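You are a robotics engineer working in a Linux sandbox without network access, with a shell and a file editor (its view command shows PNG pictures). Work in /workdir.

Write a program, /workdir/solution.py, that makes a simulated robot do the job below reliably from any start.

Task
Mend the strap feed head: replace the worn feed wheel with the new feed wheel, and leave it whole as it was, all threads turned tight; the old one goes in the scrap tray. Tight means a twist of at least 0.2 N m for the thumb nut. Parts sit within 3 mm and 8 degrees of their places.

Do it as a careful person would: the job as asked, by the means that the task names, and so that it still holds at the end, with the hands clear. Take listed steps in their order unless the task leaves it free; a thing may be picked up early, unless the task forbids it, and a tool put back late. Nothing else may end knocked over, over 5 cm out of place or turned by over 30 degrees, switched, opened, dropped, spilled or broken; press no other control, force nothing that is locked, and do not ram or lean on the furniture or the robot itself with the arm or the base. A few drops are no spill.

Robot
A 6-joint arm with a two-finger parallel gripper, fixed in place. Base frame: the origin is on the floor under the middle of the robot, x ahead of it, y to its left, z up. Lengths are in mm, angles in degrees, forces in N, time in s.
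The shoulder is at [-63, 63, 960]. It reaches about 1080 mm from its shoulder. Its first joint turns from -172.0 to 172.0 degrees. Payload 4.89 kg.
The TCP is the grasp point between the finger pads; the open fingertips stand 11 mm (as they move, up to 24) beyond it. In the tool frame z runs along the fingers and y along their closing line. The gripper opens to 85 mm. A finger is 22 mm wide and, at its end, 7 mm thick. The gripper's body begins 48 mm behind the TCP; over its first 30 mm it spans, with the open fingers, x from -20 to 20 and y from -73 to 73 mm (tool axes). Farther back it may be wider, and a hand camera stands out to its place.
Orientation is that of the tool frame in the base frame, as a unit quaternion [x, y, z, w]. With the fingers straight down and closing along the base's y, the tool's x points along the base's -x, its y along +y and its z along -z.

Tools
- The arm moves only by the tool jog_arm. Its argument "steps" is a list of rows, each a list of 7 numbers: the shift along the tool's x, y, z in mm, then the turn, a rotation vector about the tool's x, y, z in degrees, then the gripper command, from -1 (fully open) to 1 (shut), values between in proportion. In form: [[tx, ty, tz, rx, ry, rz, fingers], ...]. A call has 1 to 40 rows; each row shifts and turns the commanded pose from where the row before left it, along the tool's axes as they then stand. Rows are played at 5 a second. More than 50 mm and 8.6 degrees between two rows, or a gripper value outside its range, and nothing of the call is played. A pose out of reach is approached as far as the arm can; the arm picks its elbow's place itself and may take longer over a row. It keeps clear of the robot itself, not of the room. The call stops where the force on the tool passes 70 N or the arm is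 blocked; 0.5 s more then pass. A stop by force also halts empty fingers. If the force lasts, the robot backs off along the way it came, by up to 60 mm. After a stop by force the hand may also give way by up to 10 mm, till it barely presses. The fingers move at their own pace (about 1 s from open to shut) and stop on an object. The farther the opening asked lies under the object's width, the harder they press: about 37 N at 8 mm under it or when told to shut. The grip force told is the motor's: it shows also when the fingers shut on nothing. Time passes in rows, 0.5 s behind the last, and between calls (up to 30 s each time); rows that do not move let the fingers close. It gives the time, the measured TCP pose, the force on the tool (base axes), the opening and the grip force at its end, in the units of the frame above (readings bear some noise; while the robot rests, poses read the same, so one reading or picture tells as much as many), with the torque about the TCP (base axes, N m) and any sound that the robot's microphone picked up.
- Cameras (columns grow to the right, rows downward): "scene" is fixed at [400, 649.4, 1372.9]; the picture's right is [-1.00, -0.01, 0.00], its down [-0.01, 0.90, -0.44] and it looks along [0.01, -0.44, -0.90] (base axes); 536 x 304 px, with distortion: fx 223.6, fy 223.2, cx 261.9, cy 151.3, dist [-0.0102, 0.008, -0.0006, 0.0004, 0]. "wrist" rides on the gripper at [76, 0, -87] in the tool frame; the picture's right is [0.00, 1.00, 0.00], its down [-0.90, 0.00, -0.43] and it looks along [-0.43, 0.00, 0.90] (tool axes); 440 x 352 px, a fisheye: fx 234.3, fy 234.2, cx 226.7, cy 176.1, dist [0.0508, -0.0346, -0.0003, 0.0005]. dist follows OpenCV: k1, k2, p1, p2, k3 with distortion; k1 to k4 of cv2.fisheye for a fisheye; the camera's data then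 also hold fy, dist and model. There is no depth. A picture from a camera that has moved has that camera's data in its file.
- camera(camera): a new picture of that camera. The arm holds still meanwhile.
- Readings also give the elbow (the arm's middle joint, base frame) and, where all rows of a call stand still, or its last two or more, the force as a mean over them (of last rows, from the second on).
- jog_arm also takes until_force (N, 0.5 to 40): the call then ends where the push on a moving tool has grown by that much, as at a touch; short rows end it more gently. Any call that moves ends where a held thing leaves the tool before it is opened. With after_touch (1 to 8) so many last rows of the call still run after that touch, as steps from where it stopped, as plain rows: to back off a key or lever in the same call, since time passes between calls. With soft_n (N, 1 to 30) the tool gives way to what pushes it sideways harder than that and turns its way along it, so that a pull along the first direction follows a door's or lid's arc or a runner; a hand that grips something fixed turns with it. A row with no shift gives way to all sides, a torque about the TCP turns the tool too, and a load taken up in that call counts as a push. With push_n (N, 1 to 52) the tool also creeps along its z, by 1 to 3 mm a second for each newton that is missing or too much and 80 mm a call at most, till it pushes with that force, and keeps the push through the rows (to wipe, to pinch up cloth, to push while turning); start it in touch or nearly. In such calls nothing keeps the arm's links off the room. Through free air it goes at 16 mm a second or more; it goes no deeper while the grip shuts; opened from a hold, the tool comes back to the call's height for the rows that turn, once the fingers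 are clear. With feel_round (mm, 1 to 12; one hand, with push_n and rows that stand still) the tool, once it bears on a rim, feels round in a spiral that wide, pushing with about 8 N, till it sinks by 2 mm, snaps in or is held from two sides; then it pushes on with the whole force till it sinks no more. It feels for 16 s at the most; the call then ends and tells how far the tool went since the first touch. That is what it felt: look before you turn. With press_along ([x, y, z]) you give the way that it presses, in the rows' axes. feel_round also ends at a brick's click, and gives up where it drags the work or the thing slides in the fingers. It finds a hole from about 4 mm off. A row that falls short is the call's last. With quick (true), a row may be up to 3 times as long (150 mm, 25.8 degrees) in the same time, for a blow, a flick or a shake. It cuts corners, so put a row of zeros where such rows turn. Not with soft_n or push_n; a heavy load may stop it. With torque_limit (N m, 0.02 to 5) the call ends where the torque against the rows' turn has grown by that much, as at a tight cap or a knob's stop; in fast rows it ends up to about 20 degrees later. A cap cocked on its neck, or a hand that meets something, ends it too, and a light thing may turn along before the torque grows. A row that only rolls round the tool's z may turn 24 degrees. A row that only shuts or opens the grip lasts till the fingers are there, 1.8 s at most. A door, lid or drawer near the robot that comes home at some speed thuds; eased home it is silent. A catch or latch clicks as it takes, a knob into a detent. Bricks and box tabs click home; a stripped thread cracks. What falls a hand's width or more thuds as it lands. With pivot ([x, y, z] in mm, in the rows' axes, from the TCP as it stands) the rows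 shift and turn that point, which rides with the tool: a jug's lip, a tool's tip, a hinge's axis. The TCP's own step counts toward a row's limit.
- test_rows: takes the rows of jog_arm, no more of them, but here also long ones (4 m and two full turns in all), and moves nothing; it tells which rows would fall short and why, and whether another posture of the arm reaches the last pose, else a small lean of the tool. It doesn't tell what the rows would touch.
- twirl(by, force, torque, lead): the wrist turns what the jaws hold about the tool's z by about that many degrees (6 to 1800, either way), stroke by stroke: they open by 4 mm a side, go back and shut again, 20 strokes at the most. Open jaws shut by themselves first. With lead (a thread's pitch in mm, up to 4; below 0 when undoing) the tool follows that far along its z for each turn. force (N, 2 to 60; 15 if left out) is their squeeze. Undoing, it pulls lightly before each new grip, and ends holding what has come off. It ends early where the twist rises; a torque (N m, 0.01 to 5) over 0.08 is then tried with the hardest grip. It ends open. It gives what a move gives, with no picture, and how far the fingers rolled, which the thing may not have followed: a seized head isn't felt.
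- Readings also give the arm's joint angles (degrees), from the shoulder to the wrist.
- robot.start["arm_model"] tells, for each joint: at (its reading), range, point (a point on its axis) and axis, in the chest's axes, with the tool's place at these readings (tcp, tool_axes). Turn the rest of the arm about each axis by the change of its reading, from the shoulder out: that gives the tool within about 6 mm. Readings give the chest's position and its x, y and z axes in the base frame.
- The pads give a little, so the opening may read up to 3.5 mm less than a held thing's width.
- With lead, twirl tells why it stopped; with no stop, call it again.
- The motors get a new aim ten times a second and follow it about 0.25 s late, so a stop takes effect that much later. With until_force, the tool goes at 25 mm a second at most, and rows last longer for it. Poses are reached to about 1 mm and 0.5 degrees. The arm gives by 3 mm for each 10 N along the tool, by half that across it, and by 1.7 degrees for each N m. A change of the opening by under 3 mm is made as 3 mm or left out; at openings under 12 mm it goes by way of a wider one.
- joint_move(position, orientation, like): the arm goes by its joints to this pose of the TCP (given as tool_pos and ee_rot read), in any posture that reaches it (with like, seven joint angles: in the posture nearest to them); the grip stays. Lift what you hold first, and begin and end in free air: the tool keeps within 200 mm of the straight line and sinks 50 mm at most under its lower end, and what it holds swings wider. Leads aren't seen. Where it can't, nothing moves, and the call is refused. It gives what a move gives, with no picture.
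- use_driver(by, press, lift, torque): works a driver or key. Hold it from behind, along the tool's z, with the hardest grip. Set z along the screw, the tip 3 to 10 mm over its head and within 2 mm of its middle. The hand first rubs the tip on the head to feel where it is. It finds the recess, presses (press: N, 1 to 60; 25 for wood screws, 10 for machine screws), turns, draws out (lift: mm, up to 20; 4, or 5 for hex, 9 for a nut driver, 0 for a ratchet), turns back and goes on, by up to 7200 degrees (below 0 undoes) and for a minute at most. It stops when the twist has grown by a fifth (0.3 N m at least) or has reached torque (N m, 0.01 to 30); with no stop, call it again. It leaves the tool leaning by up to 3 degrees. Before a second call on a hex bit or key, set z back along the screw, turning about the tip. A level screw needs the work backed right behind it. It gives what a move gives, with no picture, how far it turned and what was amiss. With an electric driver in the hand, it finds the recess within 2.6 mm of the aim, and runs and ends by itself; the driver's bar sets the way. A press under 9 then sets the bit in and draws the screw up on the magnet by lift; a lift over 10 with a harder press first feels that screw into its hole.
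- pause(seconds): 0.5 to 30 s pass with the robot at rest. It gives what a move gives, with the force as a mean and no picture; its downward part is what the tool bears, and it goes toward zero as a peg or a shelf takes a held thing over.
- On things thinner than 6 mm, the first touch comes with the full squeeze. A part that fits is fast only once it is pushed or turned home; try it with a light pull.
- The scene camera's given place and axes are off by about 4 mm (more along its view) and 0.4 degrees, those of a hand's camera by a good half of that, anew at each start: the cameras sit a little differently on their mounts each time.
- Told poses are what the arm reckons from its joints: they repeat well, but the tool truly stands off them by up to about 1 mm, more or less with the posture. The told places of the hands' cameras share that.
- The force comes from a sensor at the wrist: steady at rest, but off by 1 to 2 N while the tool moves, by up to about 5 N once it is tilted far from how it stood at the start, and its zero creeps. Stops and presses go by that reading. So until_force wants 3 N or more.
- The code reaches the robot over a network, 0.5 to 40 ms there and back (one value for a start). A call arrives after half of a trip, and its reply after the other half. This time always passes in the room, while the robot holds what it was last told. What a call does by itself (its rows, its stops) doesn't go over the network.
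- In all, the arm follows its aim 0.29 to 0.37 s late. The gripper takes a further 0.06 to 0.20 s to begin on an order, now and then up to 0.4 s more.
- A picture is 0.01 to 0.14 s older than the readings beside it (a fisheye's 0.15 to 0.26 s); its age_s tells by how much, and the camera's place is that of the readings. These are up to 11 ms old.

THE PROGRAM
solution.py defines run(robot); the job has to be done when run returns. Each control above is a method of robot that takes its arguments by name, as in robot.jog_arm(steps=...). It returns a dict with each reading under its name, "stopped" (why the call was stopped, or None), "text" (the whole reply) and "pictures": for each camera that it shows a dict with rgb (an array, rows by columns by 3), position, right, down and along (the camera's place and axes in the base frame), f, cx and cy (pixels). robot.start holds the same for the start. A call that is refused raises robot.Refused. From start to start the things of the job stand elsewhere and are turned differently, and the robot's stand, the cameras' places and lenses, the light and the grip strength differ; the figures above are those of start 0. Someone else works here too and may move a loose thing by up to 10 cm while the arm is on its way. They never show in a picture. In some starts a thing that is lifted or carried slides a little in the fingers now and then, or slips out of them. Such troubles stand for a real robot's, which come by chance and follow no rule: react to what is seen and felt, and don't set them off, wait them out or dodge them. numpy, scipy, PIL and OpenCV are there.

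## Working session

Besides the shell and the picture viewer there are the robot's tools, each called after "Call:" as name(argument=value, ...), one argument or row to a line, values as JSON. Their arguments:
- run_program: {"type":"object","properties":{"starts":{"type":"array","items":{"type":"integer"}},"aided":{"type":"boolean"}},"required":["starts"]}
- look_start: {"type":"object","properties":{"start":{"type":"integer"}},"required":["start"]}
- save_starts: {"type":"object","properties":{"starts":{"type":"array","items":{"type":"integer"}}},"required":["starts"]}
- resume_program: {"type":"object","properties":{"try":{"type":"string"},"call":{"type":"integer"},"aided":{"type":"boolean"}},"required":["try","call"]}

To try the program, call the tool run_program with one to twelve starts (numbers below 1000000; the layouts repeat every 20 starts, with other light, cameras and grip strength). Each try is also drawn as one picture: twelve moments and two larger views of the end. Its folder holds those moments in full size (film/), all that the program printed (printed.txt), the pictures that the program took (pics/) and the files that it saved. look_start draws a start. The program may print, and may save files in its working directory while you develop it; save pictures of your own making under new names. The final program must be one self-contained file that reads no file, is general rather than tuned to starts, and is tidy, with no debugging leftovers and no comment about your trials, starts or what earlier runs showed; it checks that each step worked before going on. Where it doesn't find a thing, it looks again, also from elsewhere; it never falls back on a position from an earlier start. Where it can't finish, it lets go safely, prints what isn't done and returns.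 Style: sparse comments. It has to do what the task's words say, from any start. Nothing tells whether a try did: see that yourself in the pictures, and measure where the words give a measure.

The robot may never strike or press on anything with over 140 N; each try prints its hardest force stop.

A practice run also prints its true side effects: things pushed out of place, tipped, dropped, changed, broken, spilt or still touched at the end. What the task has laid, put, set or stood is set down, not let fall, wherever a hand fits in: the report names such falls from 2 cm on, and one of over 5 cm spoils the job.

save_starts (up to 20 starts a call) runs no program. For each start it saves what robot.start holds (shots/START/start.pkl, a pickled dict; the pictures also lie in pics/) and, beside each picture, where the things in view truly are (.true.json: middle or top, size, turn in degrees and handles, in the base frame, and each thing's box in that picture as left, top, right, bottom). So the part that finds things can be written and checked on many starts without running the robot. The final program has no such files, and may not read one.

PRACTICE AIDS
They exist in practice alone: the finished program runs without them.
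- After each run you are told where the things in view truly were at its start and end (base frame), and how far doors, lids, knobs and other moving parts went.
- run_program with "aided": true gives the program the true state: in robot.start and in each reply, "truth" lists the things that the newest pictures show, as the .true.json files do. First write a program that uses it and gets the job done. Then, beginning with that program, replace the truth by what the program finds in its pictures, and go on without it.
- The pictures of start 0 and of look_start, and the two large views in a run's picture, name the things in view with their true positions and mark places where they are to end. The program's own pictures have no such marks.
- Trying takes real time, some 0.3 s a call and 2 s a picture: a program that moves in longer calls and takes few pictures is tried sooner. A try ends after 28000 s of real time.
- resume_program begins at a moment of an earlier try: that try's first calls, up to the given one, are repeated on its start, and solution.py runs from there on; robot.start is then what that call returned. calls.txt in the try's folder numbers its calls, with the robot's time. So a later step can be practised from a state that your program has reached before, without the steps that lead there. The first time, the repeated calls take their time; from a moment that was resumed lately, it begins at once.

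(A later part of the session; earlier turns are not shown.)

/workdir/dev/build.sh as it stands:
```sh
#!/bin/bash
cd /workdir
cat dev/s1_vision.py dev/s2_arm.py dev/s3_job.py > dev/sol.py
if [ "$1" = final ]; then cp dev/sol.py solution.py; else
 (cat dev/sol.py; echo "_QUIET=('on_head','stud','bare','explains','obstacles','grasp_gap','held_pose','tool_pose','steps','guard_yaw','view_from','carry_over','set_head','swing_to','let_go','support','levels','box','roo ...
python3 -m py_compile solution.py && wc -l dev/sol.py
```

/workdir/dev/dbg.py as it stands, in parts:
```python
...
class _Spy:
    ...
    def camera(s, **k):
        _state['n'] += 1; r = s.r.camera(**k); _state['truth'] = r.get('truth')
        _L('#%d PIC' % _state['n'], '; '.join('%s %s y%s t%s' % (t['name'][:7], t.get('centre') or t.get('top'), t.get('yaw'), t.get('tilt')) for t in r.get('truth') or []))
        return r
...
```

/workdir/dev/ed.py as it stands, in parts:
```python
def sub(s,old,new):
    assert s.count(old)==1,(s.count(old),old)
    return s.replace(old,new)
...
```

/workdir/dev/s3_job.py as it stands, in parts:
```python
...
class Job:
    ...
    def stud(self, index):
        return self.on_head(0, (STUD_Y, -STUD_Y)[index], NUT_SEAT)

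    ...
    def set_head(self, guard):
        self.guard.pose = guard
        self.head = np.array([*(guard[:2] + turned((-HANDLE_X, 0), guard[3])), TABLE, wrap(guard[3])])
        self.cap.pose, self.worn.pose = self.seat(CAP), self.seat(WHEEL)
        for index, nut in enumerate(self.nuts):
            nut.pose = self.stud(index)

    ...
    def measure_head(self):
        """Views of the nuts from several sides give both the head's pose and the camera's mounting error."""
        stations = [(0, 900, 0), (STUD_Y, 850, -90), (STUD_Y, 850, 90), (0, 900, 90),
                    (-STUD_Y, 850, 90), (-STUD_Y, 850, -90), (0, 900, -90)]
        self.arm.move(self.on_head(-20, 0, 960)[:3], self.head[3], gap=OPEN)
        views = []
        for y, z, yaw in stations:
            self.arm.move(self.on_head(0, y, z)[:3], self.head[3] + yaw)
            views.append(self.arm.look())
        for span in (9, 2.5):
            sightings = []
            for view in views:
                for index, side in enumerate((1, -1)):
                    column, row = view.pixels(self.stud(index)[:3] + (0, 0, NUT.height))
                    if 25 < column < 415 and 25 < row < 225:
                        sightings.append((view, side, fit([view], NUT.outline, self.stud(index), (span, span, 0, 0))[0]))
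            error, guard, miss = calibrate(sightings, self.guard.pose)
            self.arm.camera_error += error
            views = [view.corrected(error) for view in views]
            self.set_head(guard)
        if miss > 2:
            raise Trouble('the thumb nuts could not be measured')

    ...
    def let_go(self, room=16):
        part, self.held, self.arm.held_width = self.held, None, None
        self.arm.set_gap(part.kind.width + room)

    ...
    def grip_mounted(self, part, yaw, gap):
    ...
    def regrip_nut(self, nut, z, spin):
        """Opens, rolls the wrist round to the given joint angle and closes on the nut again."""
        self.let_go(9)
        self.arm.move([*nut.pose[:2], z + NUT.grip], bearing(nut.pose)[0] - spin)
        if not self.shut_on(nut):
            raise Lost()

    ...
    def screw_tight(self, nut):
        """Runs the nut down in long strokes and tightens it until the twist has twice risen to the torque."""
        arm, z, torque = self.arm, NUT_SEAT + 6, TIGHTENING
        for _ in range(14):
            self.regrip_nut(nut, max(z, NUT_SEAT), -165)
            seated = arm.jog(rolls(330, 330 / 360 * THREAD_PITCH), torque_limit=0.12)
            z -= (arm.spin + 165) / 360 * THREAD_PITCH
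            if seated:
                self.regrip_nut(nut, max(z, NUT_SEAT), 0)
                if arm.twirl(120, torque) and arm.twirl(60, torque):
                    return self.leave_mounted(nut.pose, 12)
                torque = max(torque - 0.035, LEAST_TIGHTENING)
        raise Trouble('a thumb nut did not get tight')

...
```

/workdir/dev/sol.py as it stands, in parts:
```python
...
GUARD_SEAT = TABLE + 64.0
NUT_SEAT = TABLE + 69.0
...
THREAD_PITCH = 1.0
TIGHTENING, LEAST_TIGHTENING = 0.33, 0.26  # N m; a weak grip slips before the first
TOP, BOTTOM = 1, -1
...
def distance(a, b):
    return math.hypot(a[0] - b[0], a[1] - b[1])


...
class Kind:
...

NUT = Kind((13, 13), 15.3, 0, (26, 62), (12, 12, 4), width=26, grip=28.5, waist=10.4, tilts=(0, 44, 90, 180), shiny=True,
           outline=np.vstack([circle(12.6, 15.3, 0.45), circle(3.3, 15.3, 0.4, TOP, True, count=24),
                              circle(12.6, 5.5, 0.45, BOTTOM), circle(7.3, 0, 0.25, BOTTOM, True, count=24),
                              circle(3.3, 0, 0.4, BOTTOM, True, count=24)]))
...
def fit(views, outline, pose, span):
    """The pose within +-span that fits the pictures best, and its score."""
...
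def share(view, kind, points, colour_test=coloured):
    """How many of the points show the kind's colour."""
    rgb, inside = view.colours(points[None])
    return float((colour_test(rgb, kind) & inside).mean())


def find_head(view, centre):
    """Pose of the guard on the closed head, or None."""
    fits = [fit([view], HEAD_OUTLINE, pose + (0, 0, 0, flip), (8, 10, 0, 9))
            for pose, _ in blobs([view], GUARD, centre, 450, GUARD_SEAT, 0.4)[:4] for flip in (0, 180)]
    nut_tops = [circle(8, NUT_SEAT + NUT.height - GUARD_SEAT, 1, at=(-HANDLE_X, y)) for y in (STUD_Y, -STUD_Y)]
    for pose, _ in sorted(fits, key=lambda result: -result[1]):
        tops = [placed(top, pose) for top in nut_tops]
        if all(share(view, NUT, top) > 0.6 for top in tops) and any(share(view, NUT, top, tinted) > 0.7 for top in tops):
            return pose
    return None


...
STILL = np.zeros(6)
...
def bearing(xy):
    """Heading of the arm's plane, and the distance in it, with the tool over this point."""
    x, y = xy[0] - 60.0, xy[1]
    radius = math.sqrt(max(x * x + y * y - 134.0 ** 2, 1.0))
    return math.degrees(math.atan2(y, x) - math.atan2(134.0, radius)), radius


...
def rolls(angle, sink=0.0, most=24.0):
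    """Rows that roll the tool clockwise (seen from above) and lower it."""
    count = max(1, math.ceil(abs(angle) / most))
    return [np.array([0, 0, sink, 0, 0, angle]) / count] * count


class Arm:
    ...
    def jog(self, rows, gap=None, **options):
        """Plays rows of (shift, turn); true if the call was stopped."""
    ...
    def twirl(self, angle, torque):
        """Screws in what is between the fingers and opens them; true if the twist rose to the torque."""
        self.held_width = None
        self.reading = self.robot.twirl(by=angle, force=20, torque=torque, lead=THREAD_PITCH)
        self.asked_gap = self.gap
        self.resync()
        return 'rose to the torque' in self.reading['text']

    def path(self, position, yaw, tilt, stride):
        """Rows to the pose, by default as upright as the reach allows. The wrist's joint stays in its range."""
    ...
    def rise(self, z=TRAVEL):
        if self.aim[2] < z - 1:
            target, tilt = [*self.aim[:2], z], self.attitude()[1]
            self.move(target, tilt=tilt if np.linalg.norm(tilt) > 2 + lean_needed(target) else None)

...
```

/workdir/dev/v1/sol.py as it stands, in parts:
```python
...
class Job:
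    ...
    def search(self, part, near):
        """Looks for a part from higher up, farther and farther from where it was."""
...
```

```bash
cd /workdir; cat > dev/h.py <<'E'
_inspect=Job.inspect
def _inspect2(self):
    _inspect(self); arm=self.arm
    for nut in self.nuts:
        self.grip_mounted(nut, bearing(nut.pose)[0], NUT.width+14); arm.jog([STILL]*3); m0=arm.reading['moment'][2]; M=[]
        for k in range(22):
            arm.jog([(0,0,0,0,0,-0.25 if k<14 else -1.5),STILL,STILL]); M.append(round(arm.reading['moment'][2]-m0,2))
        print('breakaway',M); self.let_go(12); arm.rise()
Job.inspect=_inspect2
E
dev/build.sh dev/h.py
```

```text
1320 dev/sol.py
```

Call:
run_program(
  starts=[4,5,6,8],
  aided=true,
)

```text
start 4: the program ran to its end; ended at 749 s after 411 calls; force stops 0; side effects: none; picture: runs/030_start4/film.png
truly, at the start (base frame, mm): feed wheel middle [718.0, 459.0, 750.0], turned -155.0 degrees; guard middle [615.0, 150.0, 816.0], turned -90.0 degrees; shaft cap middle [629.0, 150.0, 791.0], turned -90.0 degrees; thumb nut middle [629.0, 232.0, 817.0], turned -90.0 degrees; thumb nut middle [629.0, 68.0, 817.0], turned -90.0 degrees; worn feed wheel middle [629.0, 150.0, 773.0], turned -90.0 degrees; scrap tray top [539.0, -91.0, 744.0], turned -124.0 degrees
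truly, at the end (base frame, mm): feed wheel middle [629.0, 150.0, 773.0], turned 152.0 degrees; guard middle [616.0, 149.0, 816.0], turned -90.0 degrees; shaft cap middle [629.0, 150.0, 791.0], turned -29.0 degrees; thumb nut middle [629.0, 232.0, 817.0], turned 21.0 degrees; thumb nut middle [629.0, 68.0, 817.0], turned 29.0 degrees; worn feed wheel middle [539.0, -91.0, 754.0], turned -124.0 degrees; scrap tray top [539.0, -91.0, 744.0], turned -124.0 degrees; scrap tray middle [539.0, -91.0, 757.0], turned -124.0 degrees; leaflet middle [915.0, 221.0, 873.0], turned -100.0 degrees
breakaway [-0.02, -0.11, -0.09, -0.07, -0.13, 0.08, -0.03, -0.1, -0.18, -0.04, -0.18, -0.08, -0.03, -0.07, -0.13, -0.19, 0.02, -0.07, -0.06, -0.05, -0.15, -0.05]
breakaway [-0.06, -0.18, -0.26, -0.26, -0.32, -0.12, -0.15, -0.25, -0.23, -0.13, -0.25, -0.12, -0.16, -0.15, -0.2, -0.3, -0.26, -0.28, -0.25, -0.3, -0.18, -0.16]
The feed wheel is replaced and the head is closed.
t 749.0 calls 411

start 5: the program ran to its end; ended at 778 s after 406 calls; force stops 0; side effects: none; picture: runs/030_start5/film.png
truly, at the start (base frame, mm): feed wheel middle [813.0, -244.0, 750.0], turned 88.0 degrees; guard middle [612.0, -329.0, 816.0], turned -135.0 degrees; shaft cap middle [622.0, -338.0, 791.0], turned -135.0 degrees; thumb nut middle [680.0, -280.0, 817.0], turned -135.0 degrees; thumb nut middle [564.0, -396.0, 817.0], turned -135.0 degrees; worn feed wheel middle [622.0, -338.0, 773.0], turned -135.0 degrees; scrap tray top [388.0, -531.0, 744.0], turned -151.0 degrees; scrap tray middle [388.0, -531.0, 757.0], turned -151.0 degrees
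truly, at the end (base frame, mm): feed wheel middle [622.0, -339.0, 773.0], turned 48.0 degrees; guard middle [612.0, -329.0, 816.0], turned -135.0 degrees; shaft cap middle [622.0, -338.0, 791.0], turned -167.0 degrees; thumb nut middle [680.0, -280.0, 817.0], turned -16.0 degrees; thumb nut middle [564.0, -396.0, 817.0], turned -23.0 degrees; worn feed wheel middle [387.0, -532.0, 754.0], turned -151.0 degrees; scrap tray top [388.0, -531.0, 744.0], turned -151.0 degrees; leaflet middle [715.0, -580.0, 873.0], turned -152.0 degrees; scrap tray middle [388.0, -531.0, 757.0], turned -151.0 degrees
breakaway [-0.14, -0.23, -0.05, -0.04, -0.14, -0.22, -0.09, -0.13, -0.2, -0.19, -0.12, -0.16, -0.14, -0.05, -0.18, -0.1, -0.13, -0.11, -0.24, -0.14, -0.11, -0.09]
breakaway [-0.15, -0.11, -0.06, -0.26, -0.1, -0.13, -0.15, -0.24, -0.21, -0.12, -0.13, -0.06, -0.3, -0.08, -0.32, -0.24, -0.22, -0.29, -0.32, -0.36, -0.25, -0.22]
The feed wheel is replaced and the head is closed.
t 777.7 calls 406

start 6: the program ran to its end; ended at 750 s after 395 calls; force stops 0; side effects: none; picture: runs/030_start6/film.png
truly, at the start (base frame, mm): feed wheel middle [867.0, -150.0, 750.0], turned -155.0 degrees; guard middle [682.0, -400.0, 816.0], turned -135.0 degrees; shaft cap middle [692.0, -409.0, 791.0], turned -135.0 degrees; thumb nut middle [750.0, -351.0, 817.0], turned -135.0 degrees; thumb nut middle [634.0, -467.0, 817.0], turned -135.0 degrees; worn feed wheel middle [692.0, -409.0, 773.0], turned -135.0 degrees; scrap tray top [446.0, -518.0, 744.0], turned -115.0 degrees; scrap tray middle [446.0, -518.0, 757.0], turned -115.0 degrees
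truly, at the end (base frame, mm): feed wheel middle [692.0, -410.0, 773.0], turned 166.0 degrees; guard middle [683.0, -400.0, 816.0], turned -135.0 degrees; shaft cap middle [692.0, -409.0, 791.0], turned -135.0 degrees; thumb nut middle [750.0, -351.0, 817.0], turned -10.0 degrees; thumb nut middle [634.0, -467.0, 817.0], turned -83.0 degrees; worn feed wheel middle [446.0, -520.0, 754.0], turned -115.0 degrees; scrap tray top [446.0, -518.0, 744.0], turned -115.0 degrees; scrap tray middle [446.0, -518.0, 757.0], turned -115.0 degrees; leaflet middle [954.0, -561.0, 873.0], turned -140.0 degrees
breakaway [-0.05, -0.11, -0.06, 0.01, -0.05, -0.08, -0.09, -0.14, 0.01, -0.06, -0.13, 0.04, 0.02, 0.04, -0.2, -0.19, -0.31, -0.28, -0.44, -0.47, -0.39, -0.35]
breakaway [0.01, -0.03, -0.05, 0.05, 0.04, -0.01, 0.05, -0.01, -0.01, -0.07, -0.07, 0.03, 0.02, -0.08, -0.18, -0.12, -0.05, -0.1, 0.0, -0.04, -0.03, 0.03]
The feed wheel is replaced and the head is closed.
t 749.5 calls 395

start 8: the program ran to its end; ended at 749 s after 386 calls; force stops 0; side effects: none; picture: runs/030_start8/film.png
truly, at the start (base frame, mm): feed wheel middle [424.0, 365.0, 750.0], turned -36.0 degrees; guard middle [615.0, 300.0, 816.0], turned -90.0 degrees; thumb nut middle [629.0, 382.0, 817.0], turned -90.0 degrees; thumb nut middle [629.0, 218.0, 817.0], turned -90.0 degrees; worn feed wheel middle [629.0, 300.0, 773.0], turned -90.0 degrees; scrap tray top [588.0, -10.0, 744.0], turned -120.0 degrees; scrap tray middle [588.0, -10.0, 757.0], turned -120.0 degrees
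truly, at the end (base frame, mm): feed wheel middle [629.0, 300.0, 773.0], turned -87.0 degrees; guard middle [616.0, 299.0, 816.0], turned -90.0 degrees; shaft cap middle [629.0, 300.0, 791.0], turned -90.0 degrees; thumb nut middle [629.0, 382.0, 817.0], turned 42.0 degrees; thumb nut middle [629.0, 218.0, 817.0], turned -24.0 degrees; worn feed wheel middle [590.0, -10.0, 754.0], turned -119.0 degrees; scrap tray top [588.0, -10.0, 744.0], turned -120.0 degrees; scrap tray middle [588.0, -10.0, 757.0], turned -120.0 degrees; leaflet middle [893.0, 403.0, 873.0], turned -87.0 degrees
breakaway [0.01, -0.01, -0.05, 0.04, -0.03, -0.02, -0.06, -0.02, 0.04, 0.01, 0.03, -0.05, -0.09, -0.06, -0.06, -0.11, -0.15, -0.14, 0.02, 0.0, 0.04, -0.03]
breakaway [-0.06, -0.04, -0.11, -0.04, -0.17, -0.03, -0.17, 0.0, -0.16, -0.14, -0.21, -0.17, 0.02, -0.08, -0.21, -0.34, -0.34, -0.35, -0.44, -0.45, -0.38, -0.39]
The feed wheel is replaced and the head is closed.
t 748.5 calls 386
```

```bash
cd /workdir; for s in 4 5 6 8; do echo "== $s"; grep -E "TWIRL|torque grew|thumb n \[[0-9., -]* (85[0-9]|817).0\]" runs/030_start$s/log.txt | python3 -c "
import sys,re
L=sys.stdin.read().split('\n'); st=False; last=None
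for l in L:
    if 'PIC' in l:
        t=re.findall(r'thumb n \[[^]]*?(8\d\d).0\] y(\S+)',l)
        if any(z>'840' for z,_ in t) and int(re.search(r'#(\d+)',l).group(1))>200: st=True
        if st and t!=last: print('  PIC',t); last=t
    elif st and l: print(re.sub(' +',' ',l)[:250])
"; done; grep -m1 -A3 -n "TWIRL" runs/030_start8/log.txt | head -3; grep -n twirl runs/030_start8/calls.txt | cut -c1-300
```

```text
== 4
  PIC [('851', '46.0')]
 #285 t506 n14 dz0.9 rz330 {'torque_limit': 0.12} p [628.6, 232.1, 836.2] F [-1.0, -0.1, 1.2] Mz -0.15 gap 25.3 39 j -131 stopped in row 4: the torque grew by the amount asked; the commanded p 
 #289 t525 TWIRL {'by': 120, 'force': 20, 'torque': 0.33, 'lead': 1.0} ['tool_pos: [628.6, 232.2, 838.6]', 'fingers rolled: 28.0', 'strokes: 2', 'stopped: the twist at the wrist rose to the torque asked for']
 #290 t537 TWIRL {'by': 60, 'force': 20, 'torque': 0.33, 'lead': 1.0} ['tool_pos: [628.6, 232.3, 838.6]', 'fingers rolled: 0.0', 'strokes: 2', 'stopped: the twist at the wrist rose to the torque asked for']
  PIC [('817', '16.0')]
  PIC [('817', '16.0'), ('852', '57.0')]
 #343 t636 n14 dz0.9 rz330 {'torque_limit': 0.12} p [628.7, 68.3, 836.3] F [-0.6, -0.2, 1.6] Mz -0.08 gap 25.3 39 j -136 stopped in row 3: the torque grew by the amount asked; the commanded p 
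 #347 t655 TWIRL {'by': 120, 'force': 20, 'torque': 0.33, 'lead': 1.0} ['tool_pos: [629.2, 68.0, 838.6]', 'fingers rolled: 26.0', 'strokes: 2', 'stopped: the twist at the wrist rose to the torque asked for']
 #348 t667 TWIRL {'by': 60, 'force': 20, 'torque': 0.33, 'lead': 1.0} ['tool_pos: [629.1, 68.0, 838.6]', 'fingers rolled: 0.0', 'strokes: 2', 'stopped: the twist at the wrist rose to the torque asked for']
  PIC [('817', '16.0'), ('817', '26.0')]
== 5
  PIC [('851', '1.0')]
 #281 t526 n14 dz0.9 rz330 {'torque_limit': 0.12} p [678.7, -281.7, 836.7] F [2.6, -1.9, 0.4] Mz -0.17 gap 25.2 36 j -122 stopped in row 4: the torque grew by the amount asked; the commanded p 
 #285 t543 TWIRL {'by': 120, 'force': 20, 'torque': 0.33, 'lead': 1.0} ['tool_pos: [678.8, -280.7, 838.0]', 'fingers rolled: 7.0', 'strokes: 2', 'stopped: the twist at the wrist rose to the torque asked for']
 #286 t556 TWIRL {'by': 60, 'force': 20, 'torque': 0.33, 'lead': 1.0} ['tool_pos: [678.9, -280.8, 838.0]', 'fingers rolled: 0.0', 'strokes: 2', 'stopped: the twist at the wrist rose to the torque asked for']
  PIC [('817', '-29.0')]
  PIC [('817', '-29.0'), ('851', '-5.0')]
 #338 t659 n14 dz0.9 rz330 {'torque_limit': 0.12} p [562.7, -396.8, 836.4] F [1.4, 0.2, 0.8] Mz -0.28 gap 25.2 36 j -128 stopped in row 4: the torque grew by the amount asked; the commanded p 
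 #342 t676 TWIRL {'by': 120, 'force': 20, 'torque': 0.33, 'lead': 1.0} ['tool_pos: [563.0, -397.0, 837.7]', 'fingers rolled: 0.0', 'strokes: 2', 'stopped: the twist at the wrist rose to the torque asked for']
 #343 t689 TWIRL {'by': 60, 'force': 20, 'torque': 0.33, 'lead': 1.0} ['tool_pos: [563.0, -397.1, 837.8]', 'fingers rolled: 0.0', 'strokes: 2', 'stopped: the twist at the wrist rose to the torque asked for']
  PIC [('817', '-29.0'), ('817', '-34.0')]
== 6
  PIC [('851', '17.0')]
 #262 t494 n14 dz0.9 rz330 {'torque_limit': 0.12} p [750.2, -351.7, 836.6] F [0.4, -0.7, -0.3] Mz -0.04 gap 25.2 46 j -128 stopped in row 4: the torque grew by the amount asked; the commanded p 
 #266 t512 TWIRL {'by': 120, 'force': 20, 'torque': 0.33, 'lead': 1.0} ['tool_pos: [750.4, -351.4, 838.4]', 'fingers rolled: 18.0', 'strokes: 2', 'stopped: the twist at the wrist rose to the torque asked for']
 #267 t524 TWIRL {'by': 60, 'force': 20, 'torque': 0.33, 'lead': 1.0} ['tool_pos: [750.5, -351.4, 838.5]', 'fingers rolled: 0.0', 'strokes: 2', 'stopped: the twist at the wrist rose to the torque asked for']
  PIC [('817', '-15.0')]
  PIC [('817', '-15.0'), ('851', '-65.0')]
 #327 t637 n14 dz0.9 rz330 {'torque_limit': 0.12} p [634.3, -467.5, 835.5] F [0.6, -0.9, 0.7] Mz -0.26 gap 25.2 46 j -129 stopped in row 4: the torque grew by the amount asked; the commanded p 
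 #331 t654 TWIRL {'by': 120, 'force': 20, 'torque': 0.33, 'lead': 1.0} ['tool_pos: [634.2, -467.5, 839.0]', 'fingers rolled: 0.0', 'strokes: 2', 'stopped: the twist at the wrist rose to the torque asked for']
 #332 t666 TWIRL {'by': 60, 'force': 20, 'torque': 0.33, 'lead': 1.0} ['tool_pos: [634.2, -467.6, 839.1]', 'fingers rolled: 0.0', 'strokes: 2', 'stopped: the twist at the wrist rose to the torque asked for']
  PIC [('817', '-15.0'), ('817', '-96.0')]
== 8
  PIC [('851', '59.0')]
 #261 t497 n14 dz0.9 rz330 {'torque_limit': 0.12} p [629.3, 382.0, 836.5] F [1.2, -0.4, 0.4] Mz -0.23 gap 25.2 38 j -120 stopped in row 4: the torque grew by the amount asked; the commanded p 
 #265 t514 TWIRL {'by': 120, 'force': 20, 'torque': 0.33, 'lead': 1.0} ['tool_pos: [629.5, 382.0, 838.0]', 'fingers rolled: 0.0', 'strokes: 2', 'stopped: the twist at the wrist rose to the torque asked for']
 #266 t527 TWIRL {'by': 60, 'force': 20, 'torque': 0.33, 'lead': 1.0} ['tool_pos: [629.7, 382.0, 838.0]', 'fingers rolled: 0.0', 'strokes: 2', 'stopped: the twist at the wrist rose to the torque asked for']
  PIC [('817', '29.0')]
  PIC [('817', '29.0'), ('851', '1.0')]
 #318 t627 n14 dz0.9 rz330 {'torque_limit': 0.12} p [629.0, 217.9, 836.6] F [0.7, 0.4, 0.2] Mz -0.07 gap 25.6 38 j -128 stopped in row 4: the torque grew by the amount asked; the commanded p 
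 #322 t645 TWIRL {'by': 120, 'force': 20, 'torque': 0.33, 'lead': 1.0} ['tool_pos: [629.0, 218.0, 837.9]', 'fingers rolled: 18.0', 'strokes: 2', 'stopped: the twist at the wrist rose to the torque asked for']
 #323 t658 TWIRL {'by': 60, 'force': 20, 'torque': 0.33, 'lead': 1.0} ['tool_pos: [629.1, 218.0, 837.9]', 'fingers rolled: 0.0', 'strokes: 2', 'stopped: the twist at the wrist rose to the torque asked for']
  PIC [('817', '29.0'), ('817', '-30.0')]
663:    #265 t514 TWIRL {'by': 120, 'force': 20, 'torque': 0.33, 'lead': 1.0} ['tool_pos: [629.5, 382.0, 838.0]', 'fingers rolled: 0.0', 'strokes: 2', 'stopped: the twist at the wrist rose to the torque asked for']
664-    #266 t527 TWIRL {'by': 60, 'force': 20, 'torque': 0.33, 'lead': 1.0} ['tool_pos: [629.7, 382.0, 838.0]', 'fingers rolled: 0.0', 'strokes: 2', 'stopped: the twist at the wrist rose to the torque asked for']
665-    > leave_mounted [629.1  381.92 809.    -0.04] 12
265:265 514.2 s twirl
266:266 526.6 s twirl
322:322 645.2 s twirl
323:323 658.2 s twirl
```

```bash
cd /workdir; grep -n -B6 "< inspect" runs/030_start8/log.txt | cut -c1-120 | head -3;  grep -n -A8 "> inspect" runs/030_start8/log.txt | cut -c1-160; tail -1 runs/030_start8/log.txt
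cat > dev/h.py <<'E'
def run(robot):
    spy=_Spy(robot); job=Job(spy) if 'wrist' in robot.start['pictures'] else None; arm=job.arm
    job.set_head(np.array([629.1-14,299.92,GUARD_SEAT,-0.04]))
    def yaw(nut):
        T=robot.camera(camera='wrist')['truth']
        return [t['yaw'] for t in T if t['name']=='thumb nut' and distance(t['centre'],nut.pose)<10]
    nut=job.nuts[0]
    job.grip_mounted(nut, bearing(nut.pose)[0], NUT.width+14); arm.jog([STILL]*3); print('start',yaw(nut))
    for limit in (0.12,0.2,0.28,0.36):
        s=arm.spin; st=arm.jog(rolls(-12,most=0.8),torque_limit=limit); print('undo limit',limit,'stopped',st,'rolled %.1f'%(arm.spin-s),'M',arm.reading['moment'][2],yaw(nut))
        job.regrip_nut(nut,NUT_SEAT,0)
    arm.jog(rolls(-40,most=3)); print('loose',yaw(nut)); job.regrip_nut(nut,NUT_SEAT,0)
    for limit in (0.06,0.12,0.16,0.2,0.24,0.28,0.33,0.4):
        s=arm.spin; st=arm.jog(rolls(32 if limit>0.1 else 80,most=0.8),torque_limit=limit); print('do limit',limit,'stopped',st,'rolled %.1f'%(arm.spin-s),'M',arm.reading['moment'][2],yaw(nut))
        job.regrip_nut(nut,NUT_SEAT,0)
    job.let_go(); arm.rise()
E
dev/build.sh dev/h.py
```

```text
806- < with_part None hold None at None
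807- > inspect
808-  > head_shows [615.05 299.93 804.    -0.04] 1000 6
807: > inspect
808-  > head_shows [615.05 299.93 804.    -0.04] 1000 6
809-   #326 t663 n7 dz-120.1 rz-20  p [490.2, 299.4, 999.9] F [0.7, 0.7, 0.4] Mz -0.02 gap 85.2 0 j 20  
810-   #327 PIC feed wh [629.0, 300.0, 773.0] y-87.0 t0; guard [616.0, 299.0, 816.0] y-90.0 t0; thumb n [629.0, 382.0, 817.0] y29.0 t0; thumb n [629.0, 218.0, 8
811-  < head_shows True hold None at None
812- < inspect None hold None at None
813- > grip_mounted <thumb nut [629.1  381.92 809.    -0.04] t0> 22.59 40
814-  #328 t667 n7 dz119.9 rz-23  p [628.7, 382.2, 879.6] F [1.0, -0.4, 0.5] Mz 0.0 gap 40.4 0 j 0  
815-  #329 t668 n2 dz18.4 rz-0  p [628.6, 382.0, 861.6] F [0.5, 0.3, -0.6] Mz 0.0 gap 40.4 0 j 0  
 END head [629.05 299.92 740.    -0.04] cam [ 1.33 -1.1  -1.34 -0.13  0.02  0.05]
1320 dev/sol.py
```

Call:
resume_program(
  try="030_start8",
  call=327,
  aided=true,
)

```text
start 8: the program ran to its end; ended at 747 s after 73 calls; force stops 0; side effects: none; picture: runs/031_start8/film.png
truly, at the start (base frame, mm): feed wheel middle [424.0, 365.0, 750.0], turned -36.0 degrees; guard middle [615.0, 300.0, 816.0], turned -90.0 degrees; thumb nut middle [629.0, 382.0, 817.0], turned -90.0 degrees; thumb nut middle [629.0, 218.0, 817.0], turned -90.0 degrees; worn feed wheel middle [629.0, 300.0, 773.0], turned -90.0 degrees; scrap tray top [588.0, -10.0, 744.0], turned -120.0 degrees; scrap tray middle [588.0, -10.0, 757.0], turned -120.0 degrees
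truly, at the end (base frame, mm): feed wheel middle [629.0, 300.0, 773.0], turned -87.0 degrees; guard middle [616.0, 299.0, 816.0], turned -90.0 degrees; shaft cap middle [629.0, 300.0, 791.0], turned -90.0 degrees; thumb nut middle [629.0, 382.0, 817.0], turned 33.0 degrees; thumb nut middle [629.0, 218.0, 817.0], turned -30.0 degrees; worn feed wheel middle [590.0, -10.0, 754.0], turned -119.0 degrees; scrap tray top [588.0, -10.0, 744.0], turned -120.0 degrees; leaflet middle [893.0, 403.0, 873.0], turned -87.0 degrees; scrap tray middle [588.0, -10.0, 757.0], turned -120.0 degrees
start [29.0]
undo limit 0.12 stopped True rolled -0.4 M 0.03 [29.0]
undo limit 0.2 stopped True rolled -0.3 M 0.07 [29.0]
undo limit 0.28 stopped True rolled -0.6 M 0.06 [29.0]
undo limit 0.36 stopped True rolled -0.7 M 0.2 [30.0]
loose [45.0]
do limit 0.06 stopped True rolled 0.2 M -0.08 [45.0]
do limit 0.12 stopped True rolled 0.5 M -0.17 [44.0]
do limit 0.16 stopped True rolled 0.6 M -0.14 [43.0]
do limit 0.2 stopped True rolled 0.5 M -0.13 [43.0]
do limit 0.24 stopped True rolled 2.0 M -0.08 [41.0]
do limit 0.28 stopped True rolled 0.7 M -0.17 [40.0]
do limit 0.33 stopped True rolled 5.8 M -0.13 [35.0]
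do limit 0.4 stopped True rolled 7.7 M -0.18 [33.0]
```

```bash
cd /workdir; cat > dev/h.py <<'E'
def run(robot):
    spy=_Spy(robot); job=Job(spy); arm=job.arm
    job.set_head(np.array([629.1-14,299.92,GUARD_SEAT,-0.04]))
    def yaw(nut):
        T=robot.camera(camera='wrist')['truth']
        return [t['yaw'] for t in T if t['name']=='thumb nut' and distance(t['centre'],nut.pose)<10]
    for nut in job.nuts:
        job.grip_mounted(nut, bearing(nut.pose)[0]-60, NUT.width+14); arm.jog([STILL]*3); print('start',yaw(nut))
        arm.jog(rolls(-15,most=3)); print('15',yaw(nut)); arm.jog(rolls(-100)); print('loose',yaw(nut))
        for limit in (0.05,0.1,0.15,0.2,0.26,0.33,0.4,0.48):
            job.regrip_nut(nut,NUT_SEAT,0)
            st=arm.twirl(150 if limit<0.1 else 60,limit); print('twirl',limit,st,[x for x in arm.reading['text'].split('\n') if x.split(':')[0] in ('fingers rolled','heard','stopped')],yaw(nut))
        job.let_go(); arm.rise()
E
dev/build.sh dev/h.py
```

```text
1320 dev/sol.py
```

Call:
resume_program(
  try="030_start8",
  call=327,
  aided=true,
)

```text
start 8: the program ran to its end; ended at 955 s after 104 calls; force stops 0; side effects: none; picture: runs/032_start8/film.png
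truly, at the start (base frame, mm): feed wheel middle [424.0, 365.0, 750.0], turned -36.0 degrees; guard middle [615.0, 300.0, 816.0], turned -90.0 degrees; thumb nut middle [629.0, 382.0, 817.0], turned -90.0 degrees; thumb nut middle [629.0, 218.0, 817.0], turned -90.0 degrees; worn feed wheel middle [629.0, 300.0, 773.0], turned -90.0 degrees; scrap tray top [588.0, -10.0, 744.0], turned -120.0 degrees; scrap tray middle [588.0, -10.0, 757.0], turned -120.0 degrees
truly, at the end (base frame, mm): feed wheel middle [629.0, 300.0, 773.0], turned -87.0 degrees; guard middle [616.0, 299.0, 816.0], turned -90.0 degrees; shaft cap middle [629.0, 300.0, 791.0], turned -90.0 degrees; thumb nut middle [629.0, 382.0, 817.0], turned 28.0 degrees; thumb nut middle [629.0, 218.0, 817.0], turned -31.0 degrees; worn feed wheel middle [590.0, -10.0, 754.0], turned -119.0 degrees; scrap tray top [588.0, -10.0, 744.0], turned -120.0 degrees; scrap tray middle [588.0, -10.0, 757.0], turned -120.0 degrees; leaflet middle [893.0, 403.0, 873.0], turned -87.0 degrees
start [29.0]
15 [30.0]
loose [122.0]
twirl 0.05 True ['fingers rolled: 49.0', 'stopped: the twist at the wrist rose to the torque asked for'] [67.0]
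twirl 0.1 True ['fingers rolled: 8.0', 'stopped: the twist at the wrist rose to the torque asked for'] [51.0]
twirl 0.15 True ['fingers rolled: 0.0', 'stopped: the twist at the wrist rose to the torque asked for'] [44.0]
twirl 0.2 True ['fingers rolled: 0.0', 'stopped: the twist at the wrist rose to the torque asked for'] [31.0]
twirl 0.26 True ['fingers rolled: 0.0', 'stopped: the twist at the wrist rose to the torque asked for'] [30.0]
twirl 0.33 True ['fingers rolled: 8.0', 'stopped: the twist at the wrist rose to the torque asked for'] [28.0]
twirl 0.4 True ['fingers rolled: 8.0', 'stopped: the twist at the wrist rose to the torque asked for'] [28.0]
twirl 0.48 False ['fingers rolled: 60.0'] [28.0]
start [-30.0]
15 [-25.0]
loose [75.0]
twirl 0.05 True ['fingers rolled: 62.0', 'stopped: the twist at the wrist rose to the torque asked for'] [0.0]
twirl 0.1 True ['fingers rolled: 1.0', 'stopped: the twist at the wrist rose to the torque asked for'] [-9.0]
twirl 0.15 True ['fingers rolled: 0.0', 'stopped: the twist at the wrist rose to the torque asked for'] [-9.0]
twirl 0.2 True ['fingers rolled: 0.0', 'stopped: the twist at the wrist rose to the torque asked for'] [-14.0]
twirl 0.26 True ['fingers rolled: 0.0', 'stopped: the twist at the wrist rose to the torque asked for'] [-18.0]
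twirl 0.33 True ['fingers rolled: 18.0', 'stopped: the twist at the wrist rose to the torque asked for'] [-30.0]
twirl 0.4 True ['fingers rolled: 26.0', 'stopped: the twist at the wrist rose to the torque asked for'] [-30.0]
twirl 0.48 False ['fingers rolled: 60.0'] [-31.0]
```

```bash
cd /workdir; cat > dev/p3.py <<'E'
import sys; sys.path.insert(0,'dev')
from ed import *
s=open('dev/s1_vision.py').read()
s=sub(s,"TIGHTENING, LEAST_TIGHTENING = 0.33, 0.26  # N m; a weak grip slips before the first","TIGHTENING, LEAST_TIGHTENING = 0.4, 0.28  # N m; a weak grip may slip before the first")
s=sub(s,"""NUT = Kind((13, 13), 15.3, 0, (26, 62), (12, 12, 4), width=26, grip=28.5, waist=10.4, tilts=(0, 44, 90, 180), shiny=True,
           outline""","""NUT = Kind((13, 13), 15.3, 0, (26, 62), (12, 12, 4), width=26, grip=28.5, waist=10.4,
           tilts=(0, 44, 90, 180), shiny=True,
           outline""")
s=sub(s,"""        if all(share(view, NUT, top) > 0.6 for top in tops) and any(share(view, NUT, top, tinted) > 0.7 for top in tops):
            return pose
""","""        if (all(share(view, NUT, top) > 0.6 for top in tops)
                and any(share(view, NUT, top, tinted) > 0.7 for top in tops)):
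            return pose
""")
open('dev/s1_vision.py','w').write(s)
s=open('dev/s3_job.py').read()
s=sub(s,"torque - 0.035","torque - 0.04")
s=sub(s,"""                        sightings.append((view, side, fit([view], NUT.outline, self.stud(index), (span, span, 0, 0))[0]))
""","""                        pose, _ = fit([view], NUT.outline, self.stud(index), (span, span, 0, 0))
                        sightings.append((view, side, pose))
""")
open('dev/s3_job.py','w').write(s)
E
python3 dev/p3.py; dev/build.sh; awk 'length>120{print FILENAME": "FNR": "length}' dev/sol.py; python3 -m pyflakes dev/sol.py 2>&1 | head; python3 - <<'E'
import re
s=open('/workdir/dev/sol.py').read()
for n in set(re.findall(r'def (\w+)',s))|set(re.findall(r'^([A-Z_]+) =',s,re.M)):
    if len(re.findall(r'\b%s\b'%n,s))<2: print('unused',n)
E
```

```text
1323 dev/sol.py
python3.13: No module named pyflakes
unused run
```

Call:
run_program(
  starts=[80,81,82,83,84,85,86,87,88,89],
  aided=true,
)

```text
start 80: the program ran to its end; ended at 702 s after 360 calls; force stops 0; side effects: none; picture: runs/033_start80/film.png
truly, at the start (base frame, mm): feed wheel middle [636.0, 614.0, 750.0], turned 87.0 degrees; guard middle [615.0, 350.0, 816.0], turned -90.0 degrees; shaft cap middle [629.0, 350.0, 791.0], turned -90.0 degrees; thumb nut middle [629.0, 432.0, 817.0], turned -90.0 degrees; thumb nut middle [629.0, 268.0, 817.0], turned -90.0 degrees; worn feed wheel middle [629.0, 350.0, 773.0], turned -90.0 degrees; scrap tray top [498.0, 118.0, 744.0], turned -100.0 degrees; scrap tray middle [498.0, 118.0, 757.0], turned -100.0 degrees; leaflet middle [889.0, 234.0, 873.0], turned -101.0 degrees
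truly, at the end (base frame, mm): feed wheel middle [629.0, 350.0, 773.0], turned 29.0 degrees; guard middle [616.0, 349.0, 816.0], turned -90.0 degrees; thumb nut middle [629.0, 432.0, 817.0], turned 26.0 degrees; thumb nut middle [629.0, 268.0, 817.0], turned -17.0 degrees; worn feed wheel middle [498.0, 118.0, 754.0], turned -101.0 degrees; scrap tray top [498.0, 118.0, 744.0], turned -100.0 degrees; scrap tray middle [498.0, 118.0, 757.0], turned -100.0 degrees; leaflet middle [889.0, 234.0, 873.0], turned -101.0 degrees
The feed wheel is replaced and the head is closed.
t 701.9 calls 360

start 81: the program ran to its end; ended at 651 s after 333 calls; force stops 0; side effects: none; picture: runs/033_start81/film.png
truly, at the start (base frame, mm): feed wheel middle [618.0, 654.0, 750.0], turned -19.0 degrees; guard middle [615.0, 350.0, 816.0], turned -90.0 degrees; thumb nut middle [629.0, 432.0, 817.0], turned -90.0 degrees; thumb nut middle [629.0, 268.0, 817.0], turned -90.0 degrees; worn feed wheel middle [629.0, 350.0, 773.0], turned -90.0 degrees; scrap tray top [570.0, 81.0, 744.0], turned -85.0 degrees; scrap tray middle [570.0, 81.0, 757.0], turned -85.0 degrees; leaflet middle [936.0, 236.0, 873.0], turned -88.0 degrees
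truly, at the end (base frame, mm): feed wheel middle [629.0, 350.0, 773.0], turned -33.0 degrees; guard middle [616.0, 349.0, 816.0], turned -90.0 degrees; thumb nut middle [629.0, 432.0, 817.0], turned 29.0 degrees; thumb nut middle [629.0, 268.0, 817.0], turned 30.0 degrees; worn feed wheel middle [570.0, 81.0, 754.0], turned -84.0 degrees; scrap tray top [570.0, 81.0, 744.0], turned -85.0 degrees; scrap tray middle [570.0, 81.0, 757.0], turned -85.0 degrees
The feed wheel is replaced and the head is closed.
t 651.1 calls 333

start 82: the program ran to its end; ended at 1128 s after 583 calls; force stops 0; side effects: none; picture: runs/033_start82/film.png
truly, at the start (base frame, mm): feed wheel middle [748.0, -160.0, 750.0], turned -82.0 degrees; guard middle [647.0, -364.0, 816.0], turned -135.0 degrees; thumb nut middle [715.0, -316.0, 817.0], turned -135.0 degrees; thumb nut middle [599.0, -432.0, 817.0], turned -135.0 degrees; worn feed wheel middle [657.0, -374.0, 773.0], turned -135.0 degrees; scrap tray top [416.0, -425.0, 744.0], turned -100.0 degrees; scrap tray middle [416.0, -425.0, 757.0], turned -100.0 degrees
truly, at the end (base frame, mm): feed wheel middle [657.0, -374.0, 773.0], turned -78.0 degrees; guard middle [647.0, -365.0, 816.0], turned -135.0 degrees; shaft cap middle [657.0, -374.0, 791.0], turned -135.0 degrees; thumb nut middle [715.0, -316.0, 817.0], turned 31.0 degrees; thumb nut middle [599.0, -432.0, 817.0], turned -91.0 degrees; worn feed wheel middle [415.0, -426.0, 754.0], turned -100.0 degrees; scrap tray top [416.0, -425.0, 744.0], turned -100.0 degrees; scrap tray middle [416.0, -425.0, 757.0], turned -100.0 degrees; leaflet middle [818.0, -606.0, 873.0], turned -116.0 degrees
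The new feed wheel has got away; looking for it.
The new feed wheel has got away; looking for it.
The thumb nut has got away; looking for it.
The thumb nut has got away; looking for it.
The feed wheel is replaced and the head is closed.
t 1128.2 calls 583

start 83: the program ran to its end; ended at 734 s after 358 calls; force stops 0; side effects: none; picture: runs/033_start83/film.png
truly, at the start (base frame, mm): feed wheel middle [458.0, 351.0, 750.0], turned 122.0 degrees; guard middle [615.0, 150.0, 816.0], turned -90.0 degrees; thumb nut middle [629.0, 232.0, 817.0], turned -90.0 degrees; thumb nut middle [629.0, 68.0, 817.0], turned -90.0 degrees; worn feed wheel middle [629.0, 150.0, 773.0], turned -90.0 degrees; scrap tray top [636.0, -105.0, 744.0], turned -81.0 degrees
truly, at the end (base frame, mm): feed wheel middle [629.0, 150.0, 773.0], turned 151.0 degrees; guard middle [616.0, 149.0, 816.0], turned -90.0 degrees; thumb nut middle [629.0, 232.0, 817.0], turned 31.0 degrees; thumb nut middle [629.0, 68.0, 817.0], turned 11.0 degrees; worn feed wheel middle [636.0, -106.0, 754.0], turned -81.0 degrees; scrap tray top [636.0, -105.0, 744.0], turned -81.0 degrees; scrap tray middle [636.0, -105.0, 757.0], turned -81.0 degrees
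The feed wheel is replaced and the head is closed.
t 734.4 calls 358

start 84: the program ran to its end; ended at 697 s after 348 calls; force stops 0; side effects: none; picture: runs/033_start84/film.png
truly, at the start (base frame, mm): feed wheel middle [718.0, 459.0, 750.0], turned -155.0 degrees; guard middle [615.0, 150.0, 816.0], turned -90.0 degrees; shaft cap middle [629.0, 150.0, 791.0], turned -90.0 degrees; thumb nut middle [629.0, 232.0, 817.0], turned -90.0 degrees; thumb nut middle [629.0, 68.0, 817.0], turned -90.0 degrees; worn feed wheel middle [629.0, 150.0, 773.0], turned -90.0 degrees; scrap tray top [539.0, -91.0, 744.0], turned -124.0 degrees; scrap tray middle [539.0, -91.0, 757.0], turned -124.0 degrees
truly, at the end (base frame, mm): feed wheel middle [629.0, 150.0, 773.0], turned -150.0 degrees; guard middle [616.0, 150.0, 816.0], turned -90.0 degrees; thumb nut middle [629.0, 232.0, 817.0], turned 14.0 degrees; thumb nut middle [629.0, 68.0, 817.0], turned 27.0 degrees; worn feed wheel middle [539.0, -91.0, 754.0], turned -124.0 degrees; scrap tray top [539.0, -91.0, 744.0], turned -124.0 degrees; scrap tray middle [539.0, -91.0, 757.0], turned -124.0 degrees
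The feed wheel is replaced and the head is closed.
t 697.2 calls 348

start 85: the program ran to its end; ended at 790 s after 388 calls; force stops 0; side effects: none; picture: runs/033_start85/film.png
truly, at the start (base frame, mm): feed wheel middle [813.0, -244.0, 750.0], turned 87.0 degrees; guard middle [612.0, -329.0, 816.0], turned -135.0 degrees; shaft cap middle [622.0, -339.0, 791.0], turned -135.0 degrees; thumb nut middle [680.0, -281.0, 817.0], turned -135.0 degrees; thumb nut middle [564.0, -397.0, 817.0], turned -135.0 degrees; worn feed wheel middle [622.0, -339.0, 773.0], turned -135.0 degrees; scrap tray top [387.0, -531.0, 744.0], turned -151.0 degrees
truly, at the end (base frame, mm): feed wheel middle [622.0, -339.0, 773.0], turned 47.0 degrees; guard middle [612.0, -330.0, 816.0], turned -135.0 degrees; thumb nut middle [680.0, -281.0, 817.0], turned -13.0 degrees; thumb nut middle [564.0, -397.0, 817.0], turned -31.0 degrees; worn feed wheel middle [387.0, -531.0, 754.0], turned -152.0 degrees; scrap tray top [387.0, -531.0, 744.0], turned -151.0 degrees; scrap tray middle [387.0, -531.0, 757.0], turned -151.0 degrees; leaflet middle [715.0, -580.0, 873.0], turned -152.0 degrees
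The thumb nut has got away; looking for it.
The feed wheel is replaced and the head is closed.
t 790.2 calls 388

start 86: the program ran to its end; ended at 701 s after 335 calls; force stops 0; side effects: none; picture: runs/033_start86/film.png
truly, at the start (base frame, mm): feed wheel middle [867.0, -150.0, 750.0], turned -155.0 degrees; guard middle [683.0, -399.0, 816.0], turned -135.0 degrees; thumb nut middle [750.0, -351.0, 817.0], turned -135.0 degrees; thumb nut middle [634.0, -467.0, 817.0], turned -135.0 degrees; worn feed wheel middle [692.0, -409.0, 773.0], turned -135.0 degrees; scrap tray top [446.0, -518.0, 744.0], turned -115.0 degrees
truly, at the end (base frame, mm): feed wheel middle [693.0, -409.0, 773.0], turned 164.0 degrees; guard middle [683.0, -400.0, 816.0], turned -135.0 degrees; thumb nut middle [750.0, -351.0, 817.0], turned -14.0 degrees; thumb nut middle [634.0, -467.0, 817.0], turned -97.0 degrees; worn feed wheel middle [446.0, -518.0, 754.0], turned -115.0 degrees; scrap tray top [446.0, -518.0, 744.0], turned -115.0 degrees; scrap tray middle [446.0, -518.0, 757.0], turned -115.0 degrees
The feed wheel is replaced and the head is closed.
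t 701.0 calls 335

start 87: the program ran to its end; ended at 742 s after 377 calls; force stops 0; side effects: none; picture: runs/033_start87/film.png
truly, at the start (base frame, mm): feed wheel middle [669.0, -47.0, 750.0], turned -47.0 degrees; guard middle [647.0, -364.0, 816.0], turned -135.0 degrees; shaft cap middle [657.0, -374.0, 791.0], turned -135.0 degrees; thumb nut middle [715.0, -316.0, 817.0], turned -135.0 degrees; thumb nut middle [599.0, -432.0, 817.0], turned -135.0 degrees; worn feed wheel middle [657.0, -374.0, 773.0], turned -135.0 degrees; scrap tray top [379.0, -474.0, 744.0], turned -126.0 degrees; scrap tray middle [379.0, -474.0, 757.0], turned -126.0 degrees
truly, at the end (base frame, mm): feed wheel middle [657.0, -374.0, 773.0], turned -15.0 degrees; guard middle [647.0, -365.0, 816.0], turned -135.0 degrees; shaft cap middle [657.0, -374.0, 791.0], turned -135.0 degrees; thumb nut middle [715.0, -316.0, 817.0], turned -18.0 degrees; thumb nut middle [599.0, -432.0, 817.0], turned 8.0 degrees; worn feed wheel middle [379.0, -475.0, 754.0], turned -126.0 degrees; scrap tray top [379.0, -474.0, 744.0], turned -126.0 degrees; scrap tray middle [379.0, -474.0, 757.0], turned -126.0 degrees; leaflet middle [774.0, -596.0, 873.0], turned -145.0 degrees
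The guard has got away; looking for it.
The feed wheel is replaced and the head is closed.
t 741.9 calls 377

start 88: the program ran to its end; ended at 685 s after 335 calls; force stops 0; side effects: none; picture: runs/033_start88/film.png
truly, at the start (base frame, mm): feed wheel middle [424.0, 365.0, 750.0], turned -36.0 degrees; guard middle [615.0, 300.0, 816.0], turned -90.0 degrees; thumb nut middle [629.0, 382.0, 817.0], turned -90.0 degrees; thumb nut middle [629.0, 218.0, 817.0], turned -90.0 degrees; worn feed wheel middle [629.0, 300.0, 773.0], turned -90.0 degrees; scrap tray top [588.0, -10.0, 744.0], turned -120.0 degrees
truly, at the end (base frame, mm): feed wheel middle [629.0, 300.0, 773.0], turned -91.0 degrees; guard middle [616.0, 299.0, 816.0], turned -90.0 degrees; thumb nut middle [629.0, 382.0, 817.0], turned 24.0 degrees; thumb nut middle [629.0, 218.0, 817.0], turned -33.0 degrees; worn feed wheel middle [589.0, -11.0, 754.0], turned -120.0 degrees; scrap tray top [588.0, -10.0, 744.0], turned -120.0 degrees; scrap tray middle [588.0, -10.0, 757.0], turned -120.0 degrees; leaflet middle [893.0, 403.0, 873.0], turned -87.0 degrees
The feed wheel is replaced and the head is closed.
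t 685.4 calls 335

start 89: the program ran to its end; ended at 651 s after 330 calls; force stops 0; side effects: none; picture: runs/033_start89/film.png
truly, at the start (base frame, mm): feed wheel middle [653.0, -472.0, 750.0], turned 149.0 degrees; guard middle [300.0, -615.0, 816.0], turned 180.0 degrees; shaft cap middle [300.0, -629.0, 791.0], turned 180.0 degrees; thumb nut middle [382.0, -629.0, 817.0], turned 180.0 degrees; thumb nut middle [218.0, -629.0, 817.0], turned 180.0 degrees; worn feed wheel middle [300.0, -629.0, 773.0], turned 180.0 degrees; scrap tray top [16.0, -575.0, 744.0], turned -155.0 degrees
truly, at the end (base frame, mm): feed wheel middle [300.0, -629.0, 773.0], turned 120.0 degrees; guard middle [299.0, -616.0, 816.0], turned 180.0 degrees; thumb nut middle [382.0, -629.0, 817.0], turned -61.0 degrees; thumb nut middle [218.0, -629.0, 817.0], turned -60.0 degrees; worn feed wheel middle [15.0, -575.0, 754.0], turned -155.0 degrees; scrap tray top [16.0, -575.0, 744.0], turned -155.0 degrees; scrap tray middle [16.0, -575.0, 757.0], turned -155.0 degrees; leaflet middle [184.0, -879.0, 873.0], turned 165.0 degrees
The feed wheel is replaced and the head is closed.
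t 651.4 calls 330
```

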